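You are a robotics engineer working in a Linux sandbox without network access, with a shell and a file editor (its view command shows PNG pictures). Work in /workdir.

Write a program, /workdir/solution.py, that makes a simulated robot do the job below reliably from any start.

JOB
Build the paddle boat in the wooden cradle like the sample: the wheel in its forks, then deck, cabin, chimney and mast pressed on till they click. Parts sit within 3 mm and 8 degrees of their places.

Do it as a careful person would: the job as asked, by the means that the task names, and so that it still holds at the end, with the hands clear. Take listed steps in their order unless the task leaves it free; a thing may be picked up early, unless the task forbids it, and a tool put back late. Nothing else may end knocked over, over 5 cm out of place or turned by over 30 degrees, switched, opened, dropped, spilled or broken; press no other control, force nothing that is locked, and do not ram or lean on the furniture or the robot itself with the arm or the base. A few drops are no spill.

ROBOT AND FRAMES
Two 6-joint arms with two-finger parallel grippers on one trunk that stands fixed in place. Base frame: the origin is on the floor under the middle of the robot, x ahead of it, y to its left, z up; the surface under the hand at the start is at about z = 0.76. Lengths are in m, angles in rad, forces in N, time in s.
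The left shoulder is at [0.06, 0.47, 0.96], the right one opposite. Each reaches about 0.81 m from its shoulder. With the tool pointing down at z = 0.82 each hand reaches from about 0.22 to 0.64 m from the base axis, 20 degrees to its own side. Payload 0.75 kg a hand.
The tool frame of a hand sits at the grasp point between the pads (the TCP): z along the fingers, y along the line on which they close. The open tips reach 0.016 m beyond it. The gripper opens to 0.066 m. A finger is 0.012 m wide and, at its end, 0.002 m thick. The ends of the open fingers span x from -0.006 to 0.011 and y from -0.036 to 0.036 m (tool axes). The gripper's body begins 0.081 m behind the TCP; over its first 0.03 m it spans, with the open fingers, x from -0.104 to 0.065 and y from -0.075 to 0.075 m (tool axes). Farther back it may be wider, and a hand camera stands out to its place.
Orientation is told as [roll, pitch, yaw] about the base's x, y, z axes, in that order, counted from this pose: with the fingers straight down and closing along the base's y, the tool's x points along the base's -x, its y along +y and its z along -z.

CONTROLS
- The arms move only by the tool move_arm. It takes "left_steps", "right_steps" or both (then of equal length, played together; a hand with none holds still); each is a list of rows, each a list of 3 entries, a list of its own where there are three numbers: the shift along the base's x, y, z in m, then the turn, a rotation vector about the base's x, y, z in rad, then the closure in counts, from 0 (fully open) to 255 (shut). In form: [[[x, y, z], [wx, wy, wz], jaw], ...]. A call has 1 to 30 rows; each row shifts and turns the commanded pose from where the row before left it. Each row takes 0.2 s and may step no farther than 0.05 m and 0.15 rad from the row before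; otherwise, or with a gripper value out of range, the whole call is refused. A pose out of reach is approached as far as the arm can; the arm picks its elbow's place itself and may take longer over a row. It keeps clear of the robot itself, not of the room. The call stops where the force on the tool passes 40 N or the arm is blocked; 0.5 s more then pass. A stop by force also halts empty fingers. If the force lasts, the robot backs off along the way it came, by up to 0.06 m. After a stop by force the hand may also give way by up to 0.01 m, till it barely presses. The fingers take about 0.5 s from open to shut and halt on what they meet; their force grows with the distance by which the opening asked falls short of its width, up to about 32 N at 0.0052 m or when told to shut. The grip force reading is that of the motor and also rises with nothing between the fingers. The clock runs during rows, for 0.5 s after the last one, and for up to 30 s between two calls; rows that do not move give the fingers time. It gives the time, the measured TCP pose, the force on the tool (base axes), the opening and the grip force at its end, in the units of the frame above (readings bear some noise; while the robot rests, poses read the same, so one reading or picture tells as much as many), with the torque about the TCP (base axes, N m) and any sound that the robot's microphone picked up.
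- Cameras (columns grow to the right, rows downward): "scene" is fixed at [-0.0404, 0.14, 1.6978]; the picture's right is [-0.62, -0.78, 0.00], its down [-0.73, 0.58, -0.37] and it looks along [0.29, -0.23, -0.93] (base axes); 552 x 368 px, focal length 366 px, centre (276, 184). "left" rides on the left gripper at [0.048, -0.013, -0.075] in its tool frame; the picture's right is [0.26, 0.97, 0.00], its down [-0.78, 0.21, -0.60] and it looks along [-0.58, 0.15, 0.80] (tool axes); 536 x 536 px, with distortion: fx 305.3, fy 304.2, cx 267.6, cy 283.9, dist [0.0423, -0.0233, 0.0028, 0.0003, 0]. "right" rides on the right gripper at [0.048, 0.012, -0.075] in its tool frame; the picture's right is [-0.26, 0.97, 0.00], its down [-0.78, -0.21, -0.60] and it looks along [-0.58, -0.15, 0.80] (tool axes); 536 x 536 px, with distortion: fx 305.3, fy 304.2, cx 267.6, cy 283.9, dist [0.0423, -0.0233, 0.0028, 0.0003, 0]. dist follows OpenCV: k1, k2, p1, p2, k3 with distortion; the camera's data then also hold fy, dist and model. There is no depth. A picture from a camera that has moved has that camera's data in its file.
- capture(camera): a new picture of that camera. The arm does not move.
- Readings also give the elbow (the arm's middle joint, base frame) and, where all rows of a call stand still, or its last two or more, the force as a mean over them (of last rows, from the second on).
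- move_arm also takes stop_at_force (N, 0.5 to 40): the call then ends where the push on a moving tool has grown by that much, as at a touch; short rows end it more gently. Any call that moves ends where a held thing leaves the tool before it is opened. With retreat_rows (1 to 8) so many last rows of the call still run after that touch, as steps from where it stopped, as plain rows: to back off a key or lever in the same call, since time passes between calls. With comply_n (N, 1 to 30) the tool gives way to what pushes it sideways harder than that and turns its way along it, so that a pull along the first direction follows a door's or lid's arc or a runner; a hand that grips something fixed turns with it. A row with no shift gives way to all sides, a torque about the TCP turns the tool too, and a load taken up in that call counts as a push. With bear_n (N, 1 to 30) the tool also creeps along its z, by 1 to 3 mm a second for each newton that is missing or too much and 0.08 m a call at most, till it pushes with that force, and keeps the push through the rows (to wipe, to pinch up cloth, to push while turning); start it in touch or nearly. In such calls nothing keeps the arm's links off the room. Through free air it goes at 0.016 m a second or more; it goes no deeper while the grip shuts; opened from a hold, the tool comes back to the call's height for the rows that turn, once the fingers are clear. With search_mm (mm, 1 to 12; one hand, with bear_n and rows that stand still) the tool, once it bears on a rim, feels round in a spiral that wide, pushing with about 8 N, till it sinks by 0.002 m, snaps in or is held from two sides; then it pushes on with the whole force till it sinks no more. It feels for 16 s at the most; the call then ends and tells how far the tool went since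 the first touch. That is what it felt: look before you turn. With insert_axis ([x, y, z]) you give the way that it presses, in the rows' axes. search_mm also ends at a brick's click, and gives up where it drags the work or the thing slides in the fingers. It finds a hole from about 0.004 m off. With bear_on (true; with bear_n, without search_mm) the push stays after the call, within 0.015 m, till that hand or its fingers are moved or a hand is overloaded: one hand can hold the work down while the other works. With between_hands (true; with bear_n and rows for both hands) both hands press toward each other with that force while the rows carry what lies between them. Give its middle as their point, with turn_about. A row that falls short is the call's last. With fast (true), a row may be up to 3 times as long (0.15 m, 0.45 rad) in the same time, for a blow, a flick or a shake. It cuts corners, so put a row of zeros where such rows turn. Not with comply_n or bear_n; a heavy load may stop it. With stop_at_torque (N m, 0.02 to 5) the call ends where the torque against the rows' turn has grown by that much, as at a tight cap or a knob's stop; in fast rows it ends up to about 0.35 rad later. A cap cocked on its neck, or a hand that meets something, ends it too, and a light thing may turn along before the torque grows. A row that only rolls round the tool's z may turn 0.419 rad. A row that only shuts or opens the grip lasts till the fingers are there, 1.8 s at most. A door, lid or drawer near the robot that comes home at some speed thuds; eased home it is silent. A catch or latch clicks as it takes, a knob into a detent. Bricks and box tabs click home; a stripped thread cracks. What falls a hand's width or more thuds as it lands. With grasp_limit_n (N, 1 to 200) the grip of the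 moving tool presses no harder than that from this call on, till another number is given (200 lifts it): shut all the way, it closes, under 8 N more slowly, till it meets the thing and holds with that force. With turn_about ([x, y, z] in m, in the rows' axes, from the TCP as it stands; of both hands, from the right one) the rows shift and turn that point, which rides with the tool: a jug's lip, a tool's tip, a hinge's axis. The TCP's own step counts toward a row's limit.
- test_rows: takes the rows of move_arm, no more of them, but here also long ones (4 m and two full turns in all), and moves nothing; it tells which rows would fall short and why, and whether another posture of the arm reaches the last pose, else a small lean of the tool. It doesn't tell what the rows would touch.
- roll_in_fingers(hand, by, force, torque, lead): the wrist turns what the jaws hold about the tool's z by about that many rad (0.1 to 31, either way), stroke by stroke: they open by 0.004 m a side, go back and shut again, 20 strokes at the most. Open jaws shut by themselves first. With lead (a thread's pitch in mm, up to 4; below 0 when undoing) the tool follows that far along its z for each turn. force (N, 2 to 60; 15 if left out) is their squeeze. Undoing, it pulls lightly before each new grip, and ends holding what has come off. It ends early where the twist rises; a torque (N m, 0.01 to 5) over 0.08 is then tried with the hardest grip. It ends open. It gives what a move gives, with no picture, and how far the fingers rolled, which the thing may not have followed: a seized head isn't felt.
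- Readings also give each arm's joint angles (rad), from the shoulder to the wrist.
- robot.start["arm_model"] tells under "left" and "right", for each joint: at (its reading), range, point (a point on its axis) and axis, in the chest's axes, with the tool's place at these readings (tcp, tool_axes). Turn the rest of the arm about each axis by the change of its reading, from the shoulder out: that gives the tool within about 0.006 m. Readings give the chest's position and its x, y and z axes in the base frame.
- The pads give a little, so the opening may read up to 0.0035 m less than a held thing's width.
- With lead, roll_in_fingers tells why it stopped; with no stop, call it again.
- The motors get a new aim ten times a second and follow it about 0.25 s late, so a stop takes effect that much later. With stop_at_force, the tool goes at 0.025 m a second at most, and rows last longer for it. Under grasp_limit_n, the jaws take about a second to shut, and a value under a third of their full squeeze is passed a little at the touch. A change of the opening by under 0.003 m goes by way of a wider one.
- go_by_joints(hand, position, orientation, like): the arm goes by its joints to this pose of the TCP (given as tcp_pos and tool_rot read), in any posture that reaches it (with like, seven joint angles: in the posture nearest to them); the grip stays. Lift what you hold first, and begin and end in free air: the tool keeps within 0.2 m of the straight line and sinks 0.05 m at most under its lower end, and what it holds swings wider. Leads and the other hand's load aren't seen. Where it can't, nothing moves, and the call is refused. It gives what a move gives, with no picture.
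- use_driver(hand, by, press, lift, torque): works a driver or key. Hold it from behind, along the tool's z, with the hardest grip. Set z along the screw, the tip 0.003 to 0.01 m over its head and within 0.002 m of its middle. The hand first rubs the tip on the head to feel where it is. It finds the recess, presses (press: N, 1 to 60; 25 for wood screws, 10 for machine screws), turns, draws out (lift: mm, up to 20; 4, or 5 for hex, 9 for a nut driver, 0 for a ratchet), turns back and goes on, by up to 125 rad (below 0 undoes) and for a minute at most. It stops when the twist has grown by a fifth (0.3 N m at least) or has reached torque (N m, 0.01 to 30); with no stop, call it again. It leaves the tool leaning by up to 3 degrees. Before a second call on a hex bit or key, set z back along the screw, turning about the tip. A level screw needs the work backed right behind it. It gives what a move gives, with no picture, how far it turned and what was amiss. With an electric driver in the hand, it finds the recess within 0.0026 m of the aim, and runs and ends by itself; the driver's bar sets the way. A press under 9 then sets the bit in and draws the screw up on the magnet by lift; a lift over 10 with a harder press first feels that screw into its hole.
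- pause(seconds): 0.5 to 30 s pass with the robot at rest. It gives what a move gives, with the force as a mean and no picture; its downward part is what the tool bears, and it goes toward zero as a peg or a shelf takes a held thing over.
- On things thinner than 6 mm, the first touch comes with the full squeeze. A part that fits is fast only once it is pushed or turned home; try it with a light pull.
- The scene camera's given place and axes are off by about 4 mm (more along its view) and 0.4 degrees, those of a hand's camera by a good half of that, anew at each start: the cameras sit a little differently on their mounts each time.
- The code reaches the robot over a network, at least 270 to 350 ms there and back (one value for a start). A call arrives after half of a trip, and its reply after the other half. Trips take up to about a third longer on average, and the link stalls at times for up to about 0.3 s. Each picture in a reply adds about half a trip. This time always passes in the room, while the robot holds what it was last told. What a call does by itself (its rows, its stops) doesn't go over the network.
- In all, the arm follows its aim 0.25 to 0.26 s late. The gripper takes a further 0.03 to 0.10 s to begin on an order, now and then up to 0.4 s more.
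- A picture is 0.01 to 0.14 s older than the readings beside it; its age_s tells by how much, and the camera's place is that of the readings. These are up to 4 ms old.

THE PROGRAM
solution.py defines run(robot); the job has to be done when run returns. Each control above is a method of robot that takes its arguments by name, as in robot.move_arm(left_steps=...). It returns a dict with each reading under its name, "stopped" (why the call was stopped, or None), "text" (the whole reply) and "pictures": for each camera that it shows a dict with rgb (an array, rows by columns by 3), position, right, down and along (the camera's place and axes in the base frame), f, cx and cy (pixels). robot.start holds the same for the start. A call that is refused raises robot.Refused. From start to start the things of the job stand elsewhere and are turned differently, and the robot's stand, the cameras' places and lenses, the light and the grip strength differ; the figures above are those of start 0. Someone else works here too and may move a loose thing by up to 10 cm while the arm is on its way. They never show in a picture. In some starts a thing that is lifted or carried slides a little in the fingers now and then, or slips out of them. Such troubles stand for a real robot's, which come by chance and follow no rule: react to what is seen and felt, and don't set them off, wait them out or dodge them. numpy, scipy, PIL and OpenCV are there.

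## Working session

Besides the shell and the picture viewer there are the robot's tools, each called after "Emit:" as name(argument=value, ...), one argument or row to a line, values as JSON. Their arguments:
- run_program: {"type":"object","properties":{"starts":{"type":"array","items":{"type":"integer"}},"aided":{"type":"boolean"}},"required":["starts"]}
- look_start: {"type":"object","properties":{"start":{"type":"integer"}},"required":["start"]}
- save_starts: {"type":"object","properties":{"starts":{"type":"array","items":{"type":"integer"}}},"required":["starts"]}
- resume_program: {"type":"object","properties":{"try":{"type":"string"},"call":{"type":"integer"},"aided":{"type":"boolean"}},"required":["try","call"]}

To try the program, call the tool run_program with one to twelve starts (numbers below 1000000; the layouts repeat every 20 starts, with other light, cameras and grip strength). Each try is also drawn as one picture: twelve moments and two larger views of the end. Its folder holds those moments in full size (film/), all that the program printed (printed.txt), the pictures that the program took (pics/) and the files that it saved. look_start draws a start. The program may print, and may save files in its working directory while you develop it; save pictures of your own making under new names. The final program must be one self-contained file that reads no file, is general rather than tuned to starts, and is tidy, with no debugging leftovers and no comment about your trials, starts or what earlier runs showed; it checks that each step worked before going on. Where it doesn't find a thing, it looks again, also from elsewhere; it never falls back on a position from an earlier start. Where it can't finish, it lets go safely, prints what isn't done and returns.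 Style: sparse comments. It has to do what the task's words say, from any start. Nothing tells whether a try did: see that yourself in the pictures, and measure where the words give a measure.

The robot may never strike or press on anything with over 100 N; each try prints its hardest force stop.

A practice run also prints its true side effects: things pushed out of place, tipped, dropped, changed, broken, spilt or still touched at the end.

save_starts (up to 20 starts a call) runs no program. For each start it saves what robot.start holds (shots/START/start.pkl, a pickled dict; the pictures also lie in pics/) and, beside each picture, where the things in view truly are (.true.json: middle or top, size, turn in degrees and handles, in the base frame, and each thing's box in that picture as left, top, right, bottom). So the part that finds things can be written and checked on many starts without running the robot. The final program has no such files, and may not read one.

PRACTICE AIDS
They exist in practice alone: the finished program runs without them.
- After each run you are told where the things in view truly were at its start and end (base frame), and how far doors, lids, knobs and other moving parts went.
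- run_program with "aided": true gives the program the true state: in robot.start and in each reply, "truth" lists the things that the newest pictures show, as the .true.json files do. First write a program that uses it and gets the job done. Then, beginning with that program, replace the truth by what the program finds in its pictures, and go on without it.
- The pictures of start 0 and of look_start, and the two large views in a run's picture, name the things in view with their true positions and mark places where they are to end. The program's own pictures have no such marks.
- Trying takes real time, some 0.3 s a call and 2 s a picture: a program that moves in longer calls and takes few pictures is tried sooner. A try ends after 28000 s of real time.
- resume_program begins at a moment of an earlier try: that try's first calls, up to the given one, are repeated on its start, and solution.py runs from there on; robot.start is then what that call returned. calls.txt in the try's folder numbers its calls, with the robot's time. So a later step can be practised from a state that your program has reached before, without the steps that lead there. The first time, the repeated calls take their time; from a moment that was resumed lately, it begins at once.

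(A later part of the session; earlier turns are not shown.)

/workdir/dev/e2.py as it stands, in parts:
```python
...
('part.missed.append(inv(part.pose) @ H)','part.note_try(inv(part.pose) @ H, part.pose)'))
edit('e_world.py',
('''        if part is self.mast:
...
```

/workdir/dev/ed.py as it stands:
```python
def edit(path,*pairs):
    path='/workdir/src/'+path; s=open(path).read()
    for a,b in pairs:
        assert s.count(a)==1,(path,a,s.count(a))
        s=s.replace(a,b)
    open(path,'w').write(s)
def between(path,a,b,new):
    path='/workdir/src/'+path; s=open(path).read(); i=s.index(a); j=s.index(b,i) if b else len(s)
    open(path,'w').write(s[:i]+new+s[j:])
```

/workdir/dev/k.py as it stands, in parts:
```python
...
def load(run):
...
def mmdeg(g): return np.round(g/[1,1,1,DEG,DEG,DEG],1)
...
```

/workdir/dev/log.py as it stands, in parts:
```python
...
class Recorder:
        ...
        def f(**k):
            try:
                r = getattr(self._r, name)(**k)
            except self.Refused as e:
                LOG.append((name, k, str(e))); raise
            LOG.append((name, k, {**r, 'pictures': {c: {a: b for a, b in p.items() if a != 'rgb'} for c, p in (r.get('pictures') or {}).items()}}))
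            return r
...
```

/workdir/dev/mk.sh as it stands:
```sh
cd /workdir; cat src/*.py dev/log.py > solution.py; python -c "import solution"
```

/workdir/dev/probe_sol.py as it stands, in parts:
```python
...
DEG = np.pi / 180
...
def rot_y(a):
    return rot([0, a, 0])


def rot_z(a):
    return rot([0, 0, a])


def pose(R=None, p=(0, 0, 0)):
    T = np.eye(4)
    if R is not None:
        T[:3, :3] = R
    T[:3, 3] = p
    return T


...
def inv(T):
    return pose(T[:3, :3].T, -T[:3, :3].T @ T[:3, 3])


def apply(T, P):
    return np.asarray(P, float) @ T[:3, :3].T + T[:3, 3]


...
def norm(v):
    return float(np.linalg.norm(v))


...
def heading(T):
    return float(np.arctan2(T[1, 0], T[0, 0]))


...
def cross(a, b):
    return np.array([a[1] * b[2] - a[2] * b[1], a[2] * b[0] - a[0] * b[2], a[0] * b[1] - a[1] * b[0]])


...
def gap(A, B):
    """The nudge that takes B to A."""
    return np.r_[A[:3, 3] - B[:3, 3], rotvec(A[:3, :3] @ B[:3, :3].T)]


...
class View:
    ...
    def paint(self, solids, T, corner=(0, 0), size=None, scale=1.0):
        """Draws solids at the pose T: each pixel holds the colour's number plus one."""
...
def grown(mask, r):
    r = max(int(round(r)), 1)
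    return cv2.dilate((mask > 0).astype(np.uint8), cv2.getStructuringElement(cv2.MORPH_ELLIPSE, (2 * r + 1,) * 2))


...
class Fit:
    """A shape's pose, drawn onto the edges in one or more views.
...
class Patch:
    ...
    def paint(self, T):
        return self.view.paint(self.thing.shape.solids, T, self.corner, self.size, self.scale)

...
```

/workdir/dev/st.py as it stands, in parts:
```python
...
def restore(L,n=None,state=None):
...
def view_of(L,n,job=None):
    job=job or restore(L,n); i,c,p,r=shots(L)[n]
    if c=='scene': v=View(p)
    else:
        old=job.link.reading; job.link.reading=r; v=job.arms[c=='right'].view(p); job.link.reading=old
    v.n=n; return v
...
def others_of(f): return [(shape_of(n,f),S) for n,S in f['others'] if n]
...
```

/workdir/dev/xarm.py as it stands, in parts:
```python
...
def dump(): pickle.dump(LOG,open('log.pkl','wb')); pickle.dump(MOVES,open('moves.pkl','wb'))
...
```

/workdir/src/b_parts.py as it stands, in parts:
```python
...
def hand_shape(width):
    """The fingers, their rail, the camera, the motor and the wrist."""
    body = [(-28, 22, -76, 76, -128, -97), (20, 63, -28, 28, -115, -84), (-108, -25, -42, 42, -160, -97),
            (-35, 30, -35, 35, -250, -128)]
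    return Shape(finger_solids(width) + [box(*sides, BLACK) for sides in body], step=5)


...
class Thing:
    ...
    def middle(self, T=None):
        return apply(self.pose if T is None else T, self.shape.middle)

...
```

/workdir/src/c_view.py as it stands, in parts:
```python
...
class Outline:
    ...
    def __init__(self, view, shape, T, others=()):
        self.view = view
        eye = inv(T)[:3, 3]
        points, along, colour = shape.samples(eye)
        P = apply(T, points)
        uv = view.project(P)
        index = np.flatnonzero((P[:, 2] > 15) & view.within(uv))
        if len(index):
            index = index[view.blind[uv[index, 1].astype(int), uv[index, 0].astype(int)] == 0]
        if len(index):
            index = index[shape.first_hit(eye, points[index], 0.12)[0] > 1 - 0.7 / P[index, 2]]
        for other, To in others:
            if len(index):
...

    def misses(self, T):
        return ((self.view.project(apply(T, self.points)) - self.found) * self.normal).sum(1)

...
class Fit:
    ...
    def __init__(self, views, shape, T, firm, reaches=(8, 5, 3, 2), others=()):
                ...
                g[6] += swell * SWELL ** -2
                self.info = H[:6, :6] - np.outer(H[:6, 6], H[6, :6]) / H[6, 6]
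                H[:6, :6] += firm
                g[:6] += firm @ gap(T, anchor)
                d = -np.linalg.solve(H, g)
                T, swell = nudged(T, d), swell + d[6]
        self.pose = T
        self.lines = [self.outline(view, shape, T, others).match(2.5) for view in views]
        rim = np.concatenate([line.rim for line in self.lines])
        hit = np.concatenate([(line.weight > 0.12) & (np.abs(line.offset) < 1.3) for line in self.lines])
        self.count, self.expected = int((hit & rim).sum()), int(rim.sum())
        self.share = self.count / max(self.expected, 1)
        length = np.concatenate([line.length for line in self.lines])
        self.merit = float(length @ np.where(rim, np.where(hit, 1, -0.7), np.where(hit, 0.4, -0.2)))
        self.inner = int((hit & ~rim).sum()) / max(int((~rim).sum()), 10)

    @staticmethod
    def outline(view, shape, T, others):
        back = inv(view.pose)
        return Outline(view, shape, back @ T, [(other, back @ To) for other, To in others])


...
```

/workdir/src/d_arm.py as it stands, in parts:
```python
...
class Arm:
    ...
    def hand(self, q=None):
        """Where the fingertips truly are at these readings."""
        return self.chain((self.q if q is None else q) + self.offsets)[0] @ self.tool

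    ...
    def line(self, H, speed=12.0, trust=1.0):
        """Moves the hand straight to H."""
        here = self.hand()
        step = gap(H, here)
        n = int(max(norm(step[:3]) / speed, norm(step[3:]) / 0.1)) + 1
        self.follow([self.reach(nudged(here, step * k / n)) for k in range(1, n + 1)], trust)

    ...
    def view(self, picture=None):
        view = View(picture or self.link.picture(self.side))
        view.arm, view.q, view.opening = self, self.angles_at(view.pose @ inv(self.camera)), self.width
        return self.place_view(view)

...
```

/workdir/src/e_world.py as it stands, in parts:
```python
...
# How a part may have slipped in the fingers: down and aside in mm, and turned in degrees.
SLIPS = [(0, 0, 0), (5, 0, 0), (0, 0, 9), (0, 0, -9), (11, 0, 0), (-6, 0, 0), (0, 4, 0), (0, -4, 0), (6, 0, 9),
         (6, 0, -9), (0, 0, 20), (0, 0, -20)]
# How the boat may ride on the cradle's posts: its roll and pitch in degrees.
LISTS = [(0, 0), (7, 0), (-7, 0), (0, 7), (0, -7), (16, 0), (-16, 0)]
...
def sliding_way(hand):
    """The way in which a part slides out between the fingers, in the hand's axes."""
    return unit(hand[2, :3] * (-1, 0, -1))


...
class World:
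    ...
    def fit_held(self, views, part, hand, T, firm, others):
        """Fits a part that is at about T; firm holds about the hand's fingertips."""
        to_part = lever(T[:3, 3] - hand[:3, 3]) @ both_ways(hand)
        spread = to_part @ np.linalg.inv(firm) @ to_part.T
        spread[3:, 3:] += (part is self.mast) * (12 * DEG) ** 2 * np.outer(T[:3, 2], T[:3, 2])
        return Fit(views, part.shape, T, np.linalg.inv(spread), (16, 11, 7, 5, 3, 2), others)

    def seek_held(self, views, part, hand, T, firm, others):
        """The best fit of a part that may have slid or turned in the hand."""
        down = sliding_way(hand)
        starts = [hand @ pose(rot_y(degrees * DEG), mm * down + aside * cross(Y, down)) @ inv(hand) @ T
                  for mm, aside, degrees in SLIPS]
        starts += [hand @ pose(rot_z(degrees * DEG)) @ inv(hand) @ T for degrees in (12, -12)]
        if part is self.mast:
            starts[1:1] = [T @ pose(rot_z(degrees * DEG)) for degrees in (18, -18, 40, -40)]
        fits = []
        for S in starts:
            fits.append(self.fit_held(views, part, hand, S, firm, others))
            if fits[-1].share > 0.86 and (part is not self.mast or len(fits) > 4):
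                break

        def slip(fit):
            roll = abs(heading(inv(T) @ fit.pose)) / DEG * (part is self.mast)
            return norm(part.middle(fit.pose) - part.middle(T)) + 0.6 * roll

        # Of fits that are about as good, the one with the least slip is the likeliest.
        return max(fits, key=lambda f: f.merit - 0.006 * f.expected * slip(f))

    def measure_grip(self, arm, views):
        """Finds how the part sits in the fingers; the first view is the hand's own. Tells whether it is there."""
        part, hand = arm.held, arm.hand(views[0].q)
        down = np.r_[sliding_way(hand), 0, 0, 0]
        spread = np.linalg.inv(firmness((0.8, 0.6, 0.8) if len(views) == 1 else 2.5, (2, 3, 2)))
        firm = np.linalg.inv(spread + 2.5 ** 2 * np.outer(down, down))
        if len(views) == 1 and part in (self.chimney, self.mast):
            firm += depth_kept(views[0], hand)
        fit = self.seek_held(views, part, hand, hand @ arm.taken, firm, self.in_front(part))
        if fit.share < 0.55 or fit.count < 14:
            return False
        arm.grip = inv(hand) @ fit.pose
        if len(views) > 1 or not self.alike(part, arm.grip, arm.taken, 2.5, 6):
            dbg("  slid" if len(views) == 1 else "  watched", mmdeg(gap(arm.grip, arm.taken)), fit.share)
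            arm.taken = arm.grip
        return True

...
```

```bash
cd /workdir/dev; cp -r ../src ../keep/src055; cat > e3.py <<'EOF'
from ed import *
edit('c_view.py',
('''        self.view = view
        eye = inv(T)[:3, 3]
''','''        self.view = view
        self.pitch = shape.step * view.f[0] / max(apply(T, shape.middle)[2], 15)
        eye = inv(T)[:3, 3]
'''),
('''    def misses(self, T):
''','''    def shares(self):
        """How much of the outline each point stands for; edges that fall together count as one."""
        d = self.uv[None] - self.uv[:, None]
        across, along = (np.abs((d * n[:, None]).sum(2)) for n in (self.normal, self.normal[:, ::-1] * (1, -1)))
        together = (across < 1.8) & (along <= self.pitch * self.length[:, None] / 2) & self.rim & self.rim[:, None]
        return self.length / np.maximum((together & (self.normal @ self.normal.T > 0.9)).sum(1), 1)

    def misses(self, T):
'''),
('''        rim = np.concatenate([line.rim for line in self.lines])
        hit = np.concatenate([(line.weight > 0.12) & (np.abs(line.offset) < 1.3) for line in self.lines])
''','''        rim = self.rim = np.concatenate([line.rim for line in self.lines])
        hit = self.hit = np.concatenate([(line.weight > 0.12) & (np.abs(line.offset) < 1.3) for line in self.lines])
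'''),
('''        length = np.concatenate([line.length for line in self.lines])
        self.merit = float(length @ np.where(rim, np.where(hit, 1, -0.7), np.where(hit, 0.4, -0.2)))
        self.inner = int((hit & ~rim).sum()) / max(int((~rim).sum()), 10)
''','''        self.inner = int((hit & ~rim).sum()) / max(int((~rim).sum()), 10)

    @functools.cached_property
    def merit(self):
        worth = np.where(self.rim, np.where(self.hit, 1, -0.7), np.where(self.hit, 0.4, -0.2))
        return float(np.concatenate([line.shares() for line in self.lines]) @ worth)
'''))
edit('e_world.py',
('''# How the boat may ride''','''# How the mast may have rolled about its axis, in degrees.
ROLLS = [0, 180] + [s * a for a in (13, 27, 43, 62, 83, 105, 130, 155) for s in (1, -1)]
# How the boat may ride'''))
between('e_world.py','    def seek_held(self','    def measure_grip','''    def seek_held(self, views, part, hand, T, firm, others):
        """The best fit of a part that may have slid or turned in the hand."""
        def worth(fit):
            # Of fits that are about as good, the one with the least slip is the likeliest.
            roll = min(abs(heading(inv(T) @ fit.pose)) / DEG, 30) * (part is self.mast)
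            return fit.merit - 0.006 * fit.expected * (norm(part.middle(fit.pose) - part.middle(T)) + 0.6 * roll)

        down, rolls = sliding_way(hand), ROLLS if part is self.mast else (0,)
        slips = [pose(rot_y(degrees * DEG), mm * down + aside * cross(Y, down)) for mm, aside, degrees in SLIPS]
        best = max((self.fit_held(views, part, hand, T @ pose(rot_z(a * DEG)), firm, others) for a in rolls), key=worth)
        rolled = T @ pose(rot_z(heading(inv(T) @ best.pose))) if part is self.mast and best.share > 0.6 else T
        for S in slips + [pose(rot_z(degrees * DEG)) for degrees in (12, -12)]:
            if best.share < 0.86:
                best = max(best, self.fit_held(views, part, hand, hand @ S @ inv(hand) @ rolled, firm, others), key=worth)
        return best

''')
edit('e_world.py',('SLIPS = [(0, 0, 0), (5, 0, 0), (0, 0, 9), (0, 0, -9), (11, 0, 0), (-6, 0, 0), (0, 4, 0), (0, -4, 0), (6, 0, 9),\n         (6, 0, -9), (0, 0, 20), (0, 0, -20)]',
'SLIPS = [(5, 0, 0), (0, 0, 9), (0, 0, -9), (11, 0, 0), (-6, 0, 0), (0, 4, 0), (0, -4, 0), (6, 0, 9), (6, 0, -9),\n         (0, 0, 20), (0, 0, -20)]'))
EOF
python e3.py; sh mk.sh; cat k.py | head -70
```

```text
import glob,os,pickle,json,sys,time
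for _f in sorted(glob.glob(os.environ.get('SRC','/workdir/src')+'/*.py')):
    exec(compile(open(_f).read(),_f,'exec'))
sys.path.insert(0,'/workdir/dev')
from zoom import tile
np.set_printoptions(precision=1,suppress=True,linewidth=200)
def draw(view,items,size=None,s=3,pad=15,box=None,others=(),text=None):
    lines=[Fit.outline(view,shape,T,list(others)+[o for o in items if o[0] is not shape]).match(2.5) for shape,T in items]
    return draw_lines(view,lines,size,s,pad,box,text)
def draw_lines(view,lines,size=None,s=3,pad=15,box=None,text=None):
    uv=np.concatenate([l.uv for l in lines]+[np.zeros((0,2))])
    if not len(uv): uv=np.array([[100.,100],[400,300]])
    lo=np.maximum(uv.min(0)-pad,0).astype(int); hi=np.minimum(uv.max(0)+pad,[view.width,view.height]).astype(int)
    if box is not None: lo,hi=np.array(box[:2]),np.array(box[2:])
    if size: s=size/max(hi-lo)
    im=cv2.resize(np.ascontiguousarray(view.raw[lo[1]:hi[1],lo[0]:hi[0]]),None,fx=s,fy=s,interpolation=cv2.INTER_CUBIC)
    for line in lines:
      for u,r,w,o in zip(line.uv,line.rim,line.weight,line.offset):
        q=(u-lo+.5)*s-.5; good=w>0.1 and abs(o)<1.2
        col=((0,255,255) if r else (255,255,255)) if good else ((255,0,255) if r else (0,0,0))
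        cv2.circle(im,(int(q[0]*4),int(q[1]*4)),4 if s>1.5 else 2,col,-1,cv2.LINE_AA,2)
    if text: cv2.putText(im,text,(3,12),0,0.42,(0,0,0),3); cv2.putText(im,text,(3,12),0,0.42,(255,255,0),1)
    return im
def save(ims,cols,name='/workdir/pics/z.png'): cv2.imwrite(name,tile(ims,cols)[...,::-1])
def start(n): return pickle.load(open(f'/workdir/shots/{n}/start.pkl','rb'))
def truth(n):
    T={}
    for c in('scene','left','right'):
        for t in json.load(open(f'/workdir/shots/{n}/pics/000_{c}.true.json'))['things']: T[t['name'].split()[-1]]=t
    return T
def load(run):
    d=(glob.glob(f'/workdir/runs/{run}')+glob.glob(f'/workdir/runs/{run}*'))[0]; L=pickle.load(open(d+'/log.pkl','rb')); L['dir']=d
    files=[f for f in sorted(glob.glob(d+'/pics/*.png'),key=lambda f:int(os.path.basename(f).split('_')[0])) if not os.path.basename(f).startswith('000')]
    caps=[(k['camera'],r) for n,k,r in L['log'] if n=='capture']
    if len(files)>len(caps): files=[f for f in files if True][len(files)-len(caps):] if all(c in f for f,(c,_) in zip(files[len(files)-len(caps):],caps)) else files[:len(caps)]
    for f,(c,r) in zip(files,caps):
        assert c in f
        r['pictures'][c]['rgb']=np.ascontiguousarray(cv2.imread(f)[...,::-1])
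    return L
def shots(L):
    """(index, camera, picture, reading) of each capture"""
    out=[]; r=L['start']
    for i,(n,k,rep) in enumerate(L['log']):
        if n=='capture': out.append((i,k['camera'],rep['pictures'][k['camera']],r))
        elif not isinstance(rep,str): r=rep
    return out
class Still:
    def __init__(s,L): s.start=L['start']
def residuals(W,thing=None):
    for st in W.stays:
        if thing is not None and st is not thing.stay: continue
        for arm,q,seen,w in st.sights:
            C=arm.hand(q)@arm.mount; r=gap(C@seen,st.pose); A=both_ways(C)
            print('  ',arm.side[0],np.round(r[:3],2),np.round(r[3:]/DEG,2),'chi2 %.1f'%(r@A@w@A.T@r))
np.set_printoptions(precision=2)
LOG=[]
def dbg(*a):
    a=[x for x in a if x is not None]
    if a and os.environ.get('DBG'): print(*[round(float(x),2) if isinstance(x,(float,np.floating)) else x for x in a])
def mmdeg(g): return np.round(g/[1,1,1,DEG,DEG,DEG],1)
if os.path.exists('/workdir/pics/z.png'): os.remove('/workdir/pics/z.png')

def dbg2(*a):
    if os.environ.get('DBG')=='2': dbg(*a)
```

```bash
cd /workdir/dev; cat > t27.py <<'EOF'
"""replays seek_held on logged cases; python t27.py OUT RUNS..."""
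from st import *
out={}
for d in sum((sorted(glob.glob('/workdir/runs/'+a+'*')) for a in sys.argv[2:]),[]):
    if not os.path.exists(d+'/log.pkl'): continue
    L=load(os.path.basename(d)); last=None; k=0
    for f in L['notes']:
        if f['kind']!='fit' or f['caller']!='fit_held' or f['name'] not in ('mast','chimney','cabin','deck','hull','wheel'): continue
        key=tuple(n for n,_ in f['views'])
        if key==last: continue
        last=key
        if f['name']!='mast':
            k+=1
            if k%3 or k>45: continue
        job=restore(L,max(key)); W=job.world; part=getattr(W,f['name']); arm=next((a for a in W.arms if a.held is part),None)
        if arm is None or (len(key)==1 and key[0]<max(x['n'] for x in L['notes'] if x['kind']=='state' and x['at']<=f['at'])): continue
        views=[]
        for n,P in f['views']:
            v=view_of(L,n); v.pose=P
            if len(views): v.blind|=grown(v.paint(hand_shape(round(arm.width)).solids,arm.hand()),2)
            views.append(v)
        others=others_of(f)+([(hand_shape(round(arm.width)),arm.hand())] if views[0].arm.side!=arm.side else [])
        W.fit_held=lambda views,part,hand,T,firm,others: Fit(views,part.shape,T,f['firm'],(16,11,7,5,3,2),others)
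        t=time.time(); fit=W.seek_held(views,part,arm.hand(),f['start'],None,others)
        out[os.path.basename(d),key]=(f['name'],fit.pose,fit.share,f['start'],time.time()-t,part.shape.middle)
pickle.dump(out,open(sys.argv[1],'wb'))
EOF
cat > t28.py <<'EOF'
from k import *
A,B=(pickle.load(open(x,'rb')) for x in sys.argv[1:3]); n=0
for k in A:
    a,b=A[k],B[k]; g=gap(inv(a[1])@b[1],np.eye(4)); d=norm(apply(a[1],a[5])-apply(b[1],a[5])); n+=1
    if a[0] in('chimney','wheel'): g[5]=0
    if d>1 or norm(g[3:])>3*DEG: print(k,a[0],'moved %.1f'%d,mmdeg(g)[3:],'share %.2f %.2f'%(a[2],b[2]),'roll old %.0f new %.0f'%tuple(heading(inv(a[3])@x[1])/DEG for x in(a,b)),'shift old %.1f new %.1f'%tuple(norm(apply(x[1],a[5])-apply(a[3],a[5])) for x in(a,b)))
print(n,'time',np.mean([a[4] for a in A.values()]),np.mean([a[4] for a in B.values()]))
EOF
(SRC=/workdir/keep/src055 timeout 560 python t27.py /tmp/old.pkl 044 053_start601 055_start610[0-8] & timeout 560 python t27.py /tmp/new.pkl 044 053_start601 055_start610[0-8]; wait); python t28.py /tmp/old.pkl /tmp/new.pkl
```

```text
Traceback (most recent call last):
  File "/workdir/dev/t28.py", line 2, in <module>
    A,B=(pickle.load(open(x,'rb')) for x in sys.argv[1:3]); n=0
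    ^^^
  File "/workdir/dev/t28.py", line 2, in <genexpr>
    A,B=(pickle.load(open(x,'rb')) for x in sys.argv[1:3]); n=0
                     ~~~~^^^^^^^^
FileNotFoundError: [Errno 2] No such file or directory: '/tmp/old.pkl'
```

```bash
cd /workdir; wc -l src/*.py; cat dev/mk.sh dev/final.sh; cat dev/log.py; ls keep runs | tail -40
```

```text
   319 src/a_geom.py
   237 src/b_parts.py
   335 src/c_view.py
   311 src/d_arm.py
   541 src/e_world.py
   281 src/f_plan.py
   636 src/g_job.py
  2660 total
cd /workdir; cat src/*.py dev/log.py > solution.py; python -c "import solution"
cd /workdir; cat src/*.py | grep -vE '^\s*dbg2?\(' > solution.py; python -c "import solution"


# ---- dev logging
import pickle as _pickle, time as _time, traceback as _tb
np.set_printoptions(precision=2, suppress=True, linewidth=200)
LOG = []
import io as _io
_DBG = _io.StringIO()
NOTES = []
def note(kind, **k):
    NOTES.append(dict(kind=kind, at=len(LOG), **k))
def dbg(*a):
    a = [x for x in a if x is not None]
    if a: print(f'[{len(LOG)}/{sum(l[0] == "capture" for l in LOG)}]', *[round(float(x), 2) if isinstance(x, (float, np.floating)) else x for x in a], file=_DBG, flush=True)
def mmdeg(g): return np.round(g / [1, 1, 1, DEG, DEG, DEG], 1)
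def dbg2(*a): pass
class Recorder:
    def __init__(self, robot):
        self._r, self.start, self.Refused = robot, robot.start, robot.Refused
    def __getattr__(self, name):
        def f(**k):
            try:
                r = getattr(self._r, name)(**k)
            except self.Refused as e:
                LOG.append((name, k, str(e))); raise
            LOG.append((name, k, {**r, 'pictures': {c: {a: b for a, b in p.items() if a != 'rgb'} for c, p in (r.get('pictures') or {}).items()}}))
            return r
        return f
_send = Arm.send
def _logged_send(self, aims, **o):
    q0, a0 = self.q, self.aim
    out = _send(self, aims, **o)
    note('send', side=self.side, q0=q0, aim0=a0, aims=aims, q=self.q, held=self.held and self.held.name, options=o)
    return out
Arm.send = _logged_send
_run = run
def run(robot):
    t = _time.time()
    try:
        rec = Recorder(robot); _run(rec)
    except BaseException:
        _tb.print_exc(file=__import__('sys').stdout)
    finally:
        if type(robot).__name__ != 'Replay':
            _pickle.dump(dict(start=rec.start, first=robot.start, log=LOG, notes=NOTES), open('log.pkl', 'wb'))
        open('dbg.txt', 'w').write(_DBG.getvalue())
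        print('calls', len(LOG), 'pictures', sum(l[0] == 'capture' for l in LOG), 'real', round(_time.time() - t), 'cpu', round(_time.process_time()))
_JOB = []
_ji = Job.__init__
def _job_init(self, robot):
    _ji(self, robot); _JOB.append(self)
Job.__init__ = _job_init
def _npic(): return sum(l[0] == 'capture' for l in LOG)
def _snapshot():
    W = _JOB[-1].world
    return dict(things={t.name: (t.pose, t.stay is not None, t.in_place) for t in W.things}, boat=W.boat and W.boat.pose,
                boat_parts=W.boat and W.boat.colours, table=W.table, uncluttered=W.uncluttered, feet=W.feet, snaps=W.link.snaps, pops=W.link.pops, pressed=_JOB[-1].pressed, skew=_JOB[-1].skew, adrift=W.adrift, clicked={t.name: t.clicked for t in W.things}, surveyed=_JOB[-1].surveyed,
                stays=[(st.pose, st.anchor, st.firm, [(a.side, q, se, w) for a, q, se, w in st.sights], next(('boat' if t is W.boat else t.name for t in W.things + [W.boat] if t and t.stay is st), None)) for st in W.stays],
                arms={a.side: dict(offsets=a.offsets, tool=a.tool, mount=a.mount, grip=a.grip, taken=a.taken, held=a.held and a.held.name, aim=a.aim, jaw=a.jaw) for a in W.arms})
_pic = Link.picture
def _logged_picture(self, camera):
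    note('state', n=_npic(), **_snapshot())
    p = _pic(self, camera); p['n'] = _npic() - 1
    return p
Link.picture = _logged_picture
_vi = View.__init__
def _view_init(self, p):
    _vi(self, p); self.n = p.get('n', -1)
View.__init__ = _view_init
_fi = Fit.__init__
def _name(shape):
    W = _JOB[-1].world
    return 'boat' if W.boat and W.boat.shape is shape else next((t.name for t in W.things if t.shape is shape), None)
def _fit_init(self, views, shape, T, firm, reaches=(8, 5, 3, 2), others=()):
    _fi(self, views, shape, T, firm, reaches, others)
    note('fit', caller=__import__('sys')._getframe(1).f_code.co_name, name=_name(shape), views=[(v.n, v.pose) for v in views], start=T, firm=firm,
         reaches=reaches, others=[(_name(s), S) for s, S in others], pose=self.pose, share=self.share, count=self.count, inner=self.inner,
         boat_parts=_JOB[-1].world.boat and _JOB[-1].world.boat.colours)
Fit.__init__ = _fit_init
_tr = Trouble.__init__
def _trouble_init(self, *a):
    _tr(self, *a)
    dbg('!!', *a)
    if _JOB: note('trouble', why=a, n=_npic(), stack=_tb.format_stack(limit=6), **_snapshot())
Trouble.__init__ = _trouble_init
_step = Job.step
def _logged_step(self):
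    note('step', n=_npic(), **_snapshot())
    return _step(self)
Job.step = _logged_step
def revive(job, s):
    W = job.world; W.table = s['table']; W.uncluttered = s.get('uncluttered', np.full(s['table'].shape, 30.)); W.feet = s['feet']; W.link.snaps = s.get('snaps', s.get('latched')); W.link.pops = s.get('pops', 0); job.pressed = s.get('pressed'); job.skew = s.get('skew', 0.0); job.surveyed = s['surveyed']
    for t in W.things: t.pose, _, t.in_place = s['things'][t.name]; t.clicked = s.get('clicked', {}).get(t.name, t.in_place)
    if s['boat'] is not None: W.grow_boat(s['boat']); W.boat.in_place = not s.get('adrift')
    W.stays = []
    for P, A, firm, sights, name in s['stays']:
        st = Stay(A, firm); st.pose = P; st.sights = [(W.arms[a == 'right'], q, se, w) for a, q, se, w in sights]; W.stays.append(st)
        for t in W.things + [W.boat]:
            if t and ('boat' if t is W.boat else t.name) == name: t.stay = st
    for a in W.arms:
        for k, v in s['arms'][a.side].items(): setattr(a, k, v)
        a.held = next((p for p in W.parts if p.name == a.held), None)
def resume_from(run_name, at, then=None):
    def _run2(robot):
        L = _pickle.load(open('/workdir/runs/' + run_name + '/log.pkl', 'rb'))
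        now, robot.start = robot.start, L['start']
        job = Job(robot); job.link.reading = now
        revive(job, next(x for x in L['notes'] if x['kind'] in ('step', 'state') and x['at'] == at))
        (then or Job.build)(job)
    globals()['_run'] = _run2
def inject(p, most=9):
    """False alarms in the program's own checks, to exercise the recovery paths."""
    import os, zlib
    st = dict(n=0, rng=None, again=None)
    def hit(kind, job, w=1.0):
        if st['rng'] is None:
            st['rng'] = np.random.default_rng(zlib.crc32(job.link.robot.start['pictures']['scene']['rgb'].tobytes()) + int(_time.time()) // 3600)
        chance = 0.6 if st['again'] == kind else p * w
        if st['n'] < most and st['rng'].random() < chance:
            st['n'] += 1; st['again'] = kind; dbg('## inject', kind); return True
        if st['again'] == kind: st['again'] = None
        return False
    _close, _check, _confirm, _inspect = Job.close_on, Job.check_grip, Job.confirm, Job.inspect
    def close_on(self, way, part, T, held, pressing=False):
        if hit('miss ' + part.name, self, 1.5):
            raise self.missed(part, way, f'(injected) something keeps the fingers from the {part.name}')
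        return _close(self, way, part, T, held, pressing)
    def check_grip(self, arm, views=None):
        if hit('grip ' + arm.held.name, self, 0.25): raise Trouble(f'(injected) the {arm.held.name} is not in the fingers as it was')
        return _check(self, arm, views)
    def inspect(self, part):
        return not hit('inspect ' + part.name, self, 0.3) and _inspect(self, part)
    Job.close_on, Job.check_grip, Job.inspect = close_on, check_grip, inspect
048_start5000
048_start5001
048_start5002
048_start5003
048_start5004
048_start5005
048_start5006
048_start5007
048_start5008
048_start5009
049_start5001
049_start5003
049_start5008
049_start5009
050_start5009
051_start5009
052_start5009
053_start6010
053_start6011
053_start6012
053_start6013
053_start6014
053_start6015
053_start6016
053_start6017
053_start6018
053_start6019
053_start6028
053_start6029
054_start6029
055_start6100
055_start6101
055_start6102
055_start6103
055_start6104
055_start6105
055_start6106
055_start6107
055_start6108
055_start6109
```

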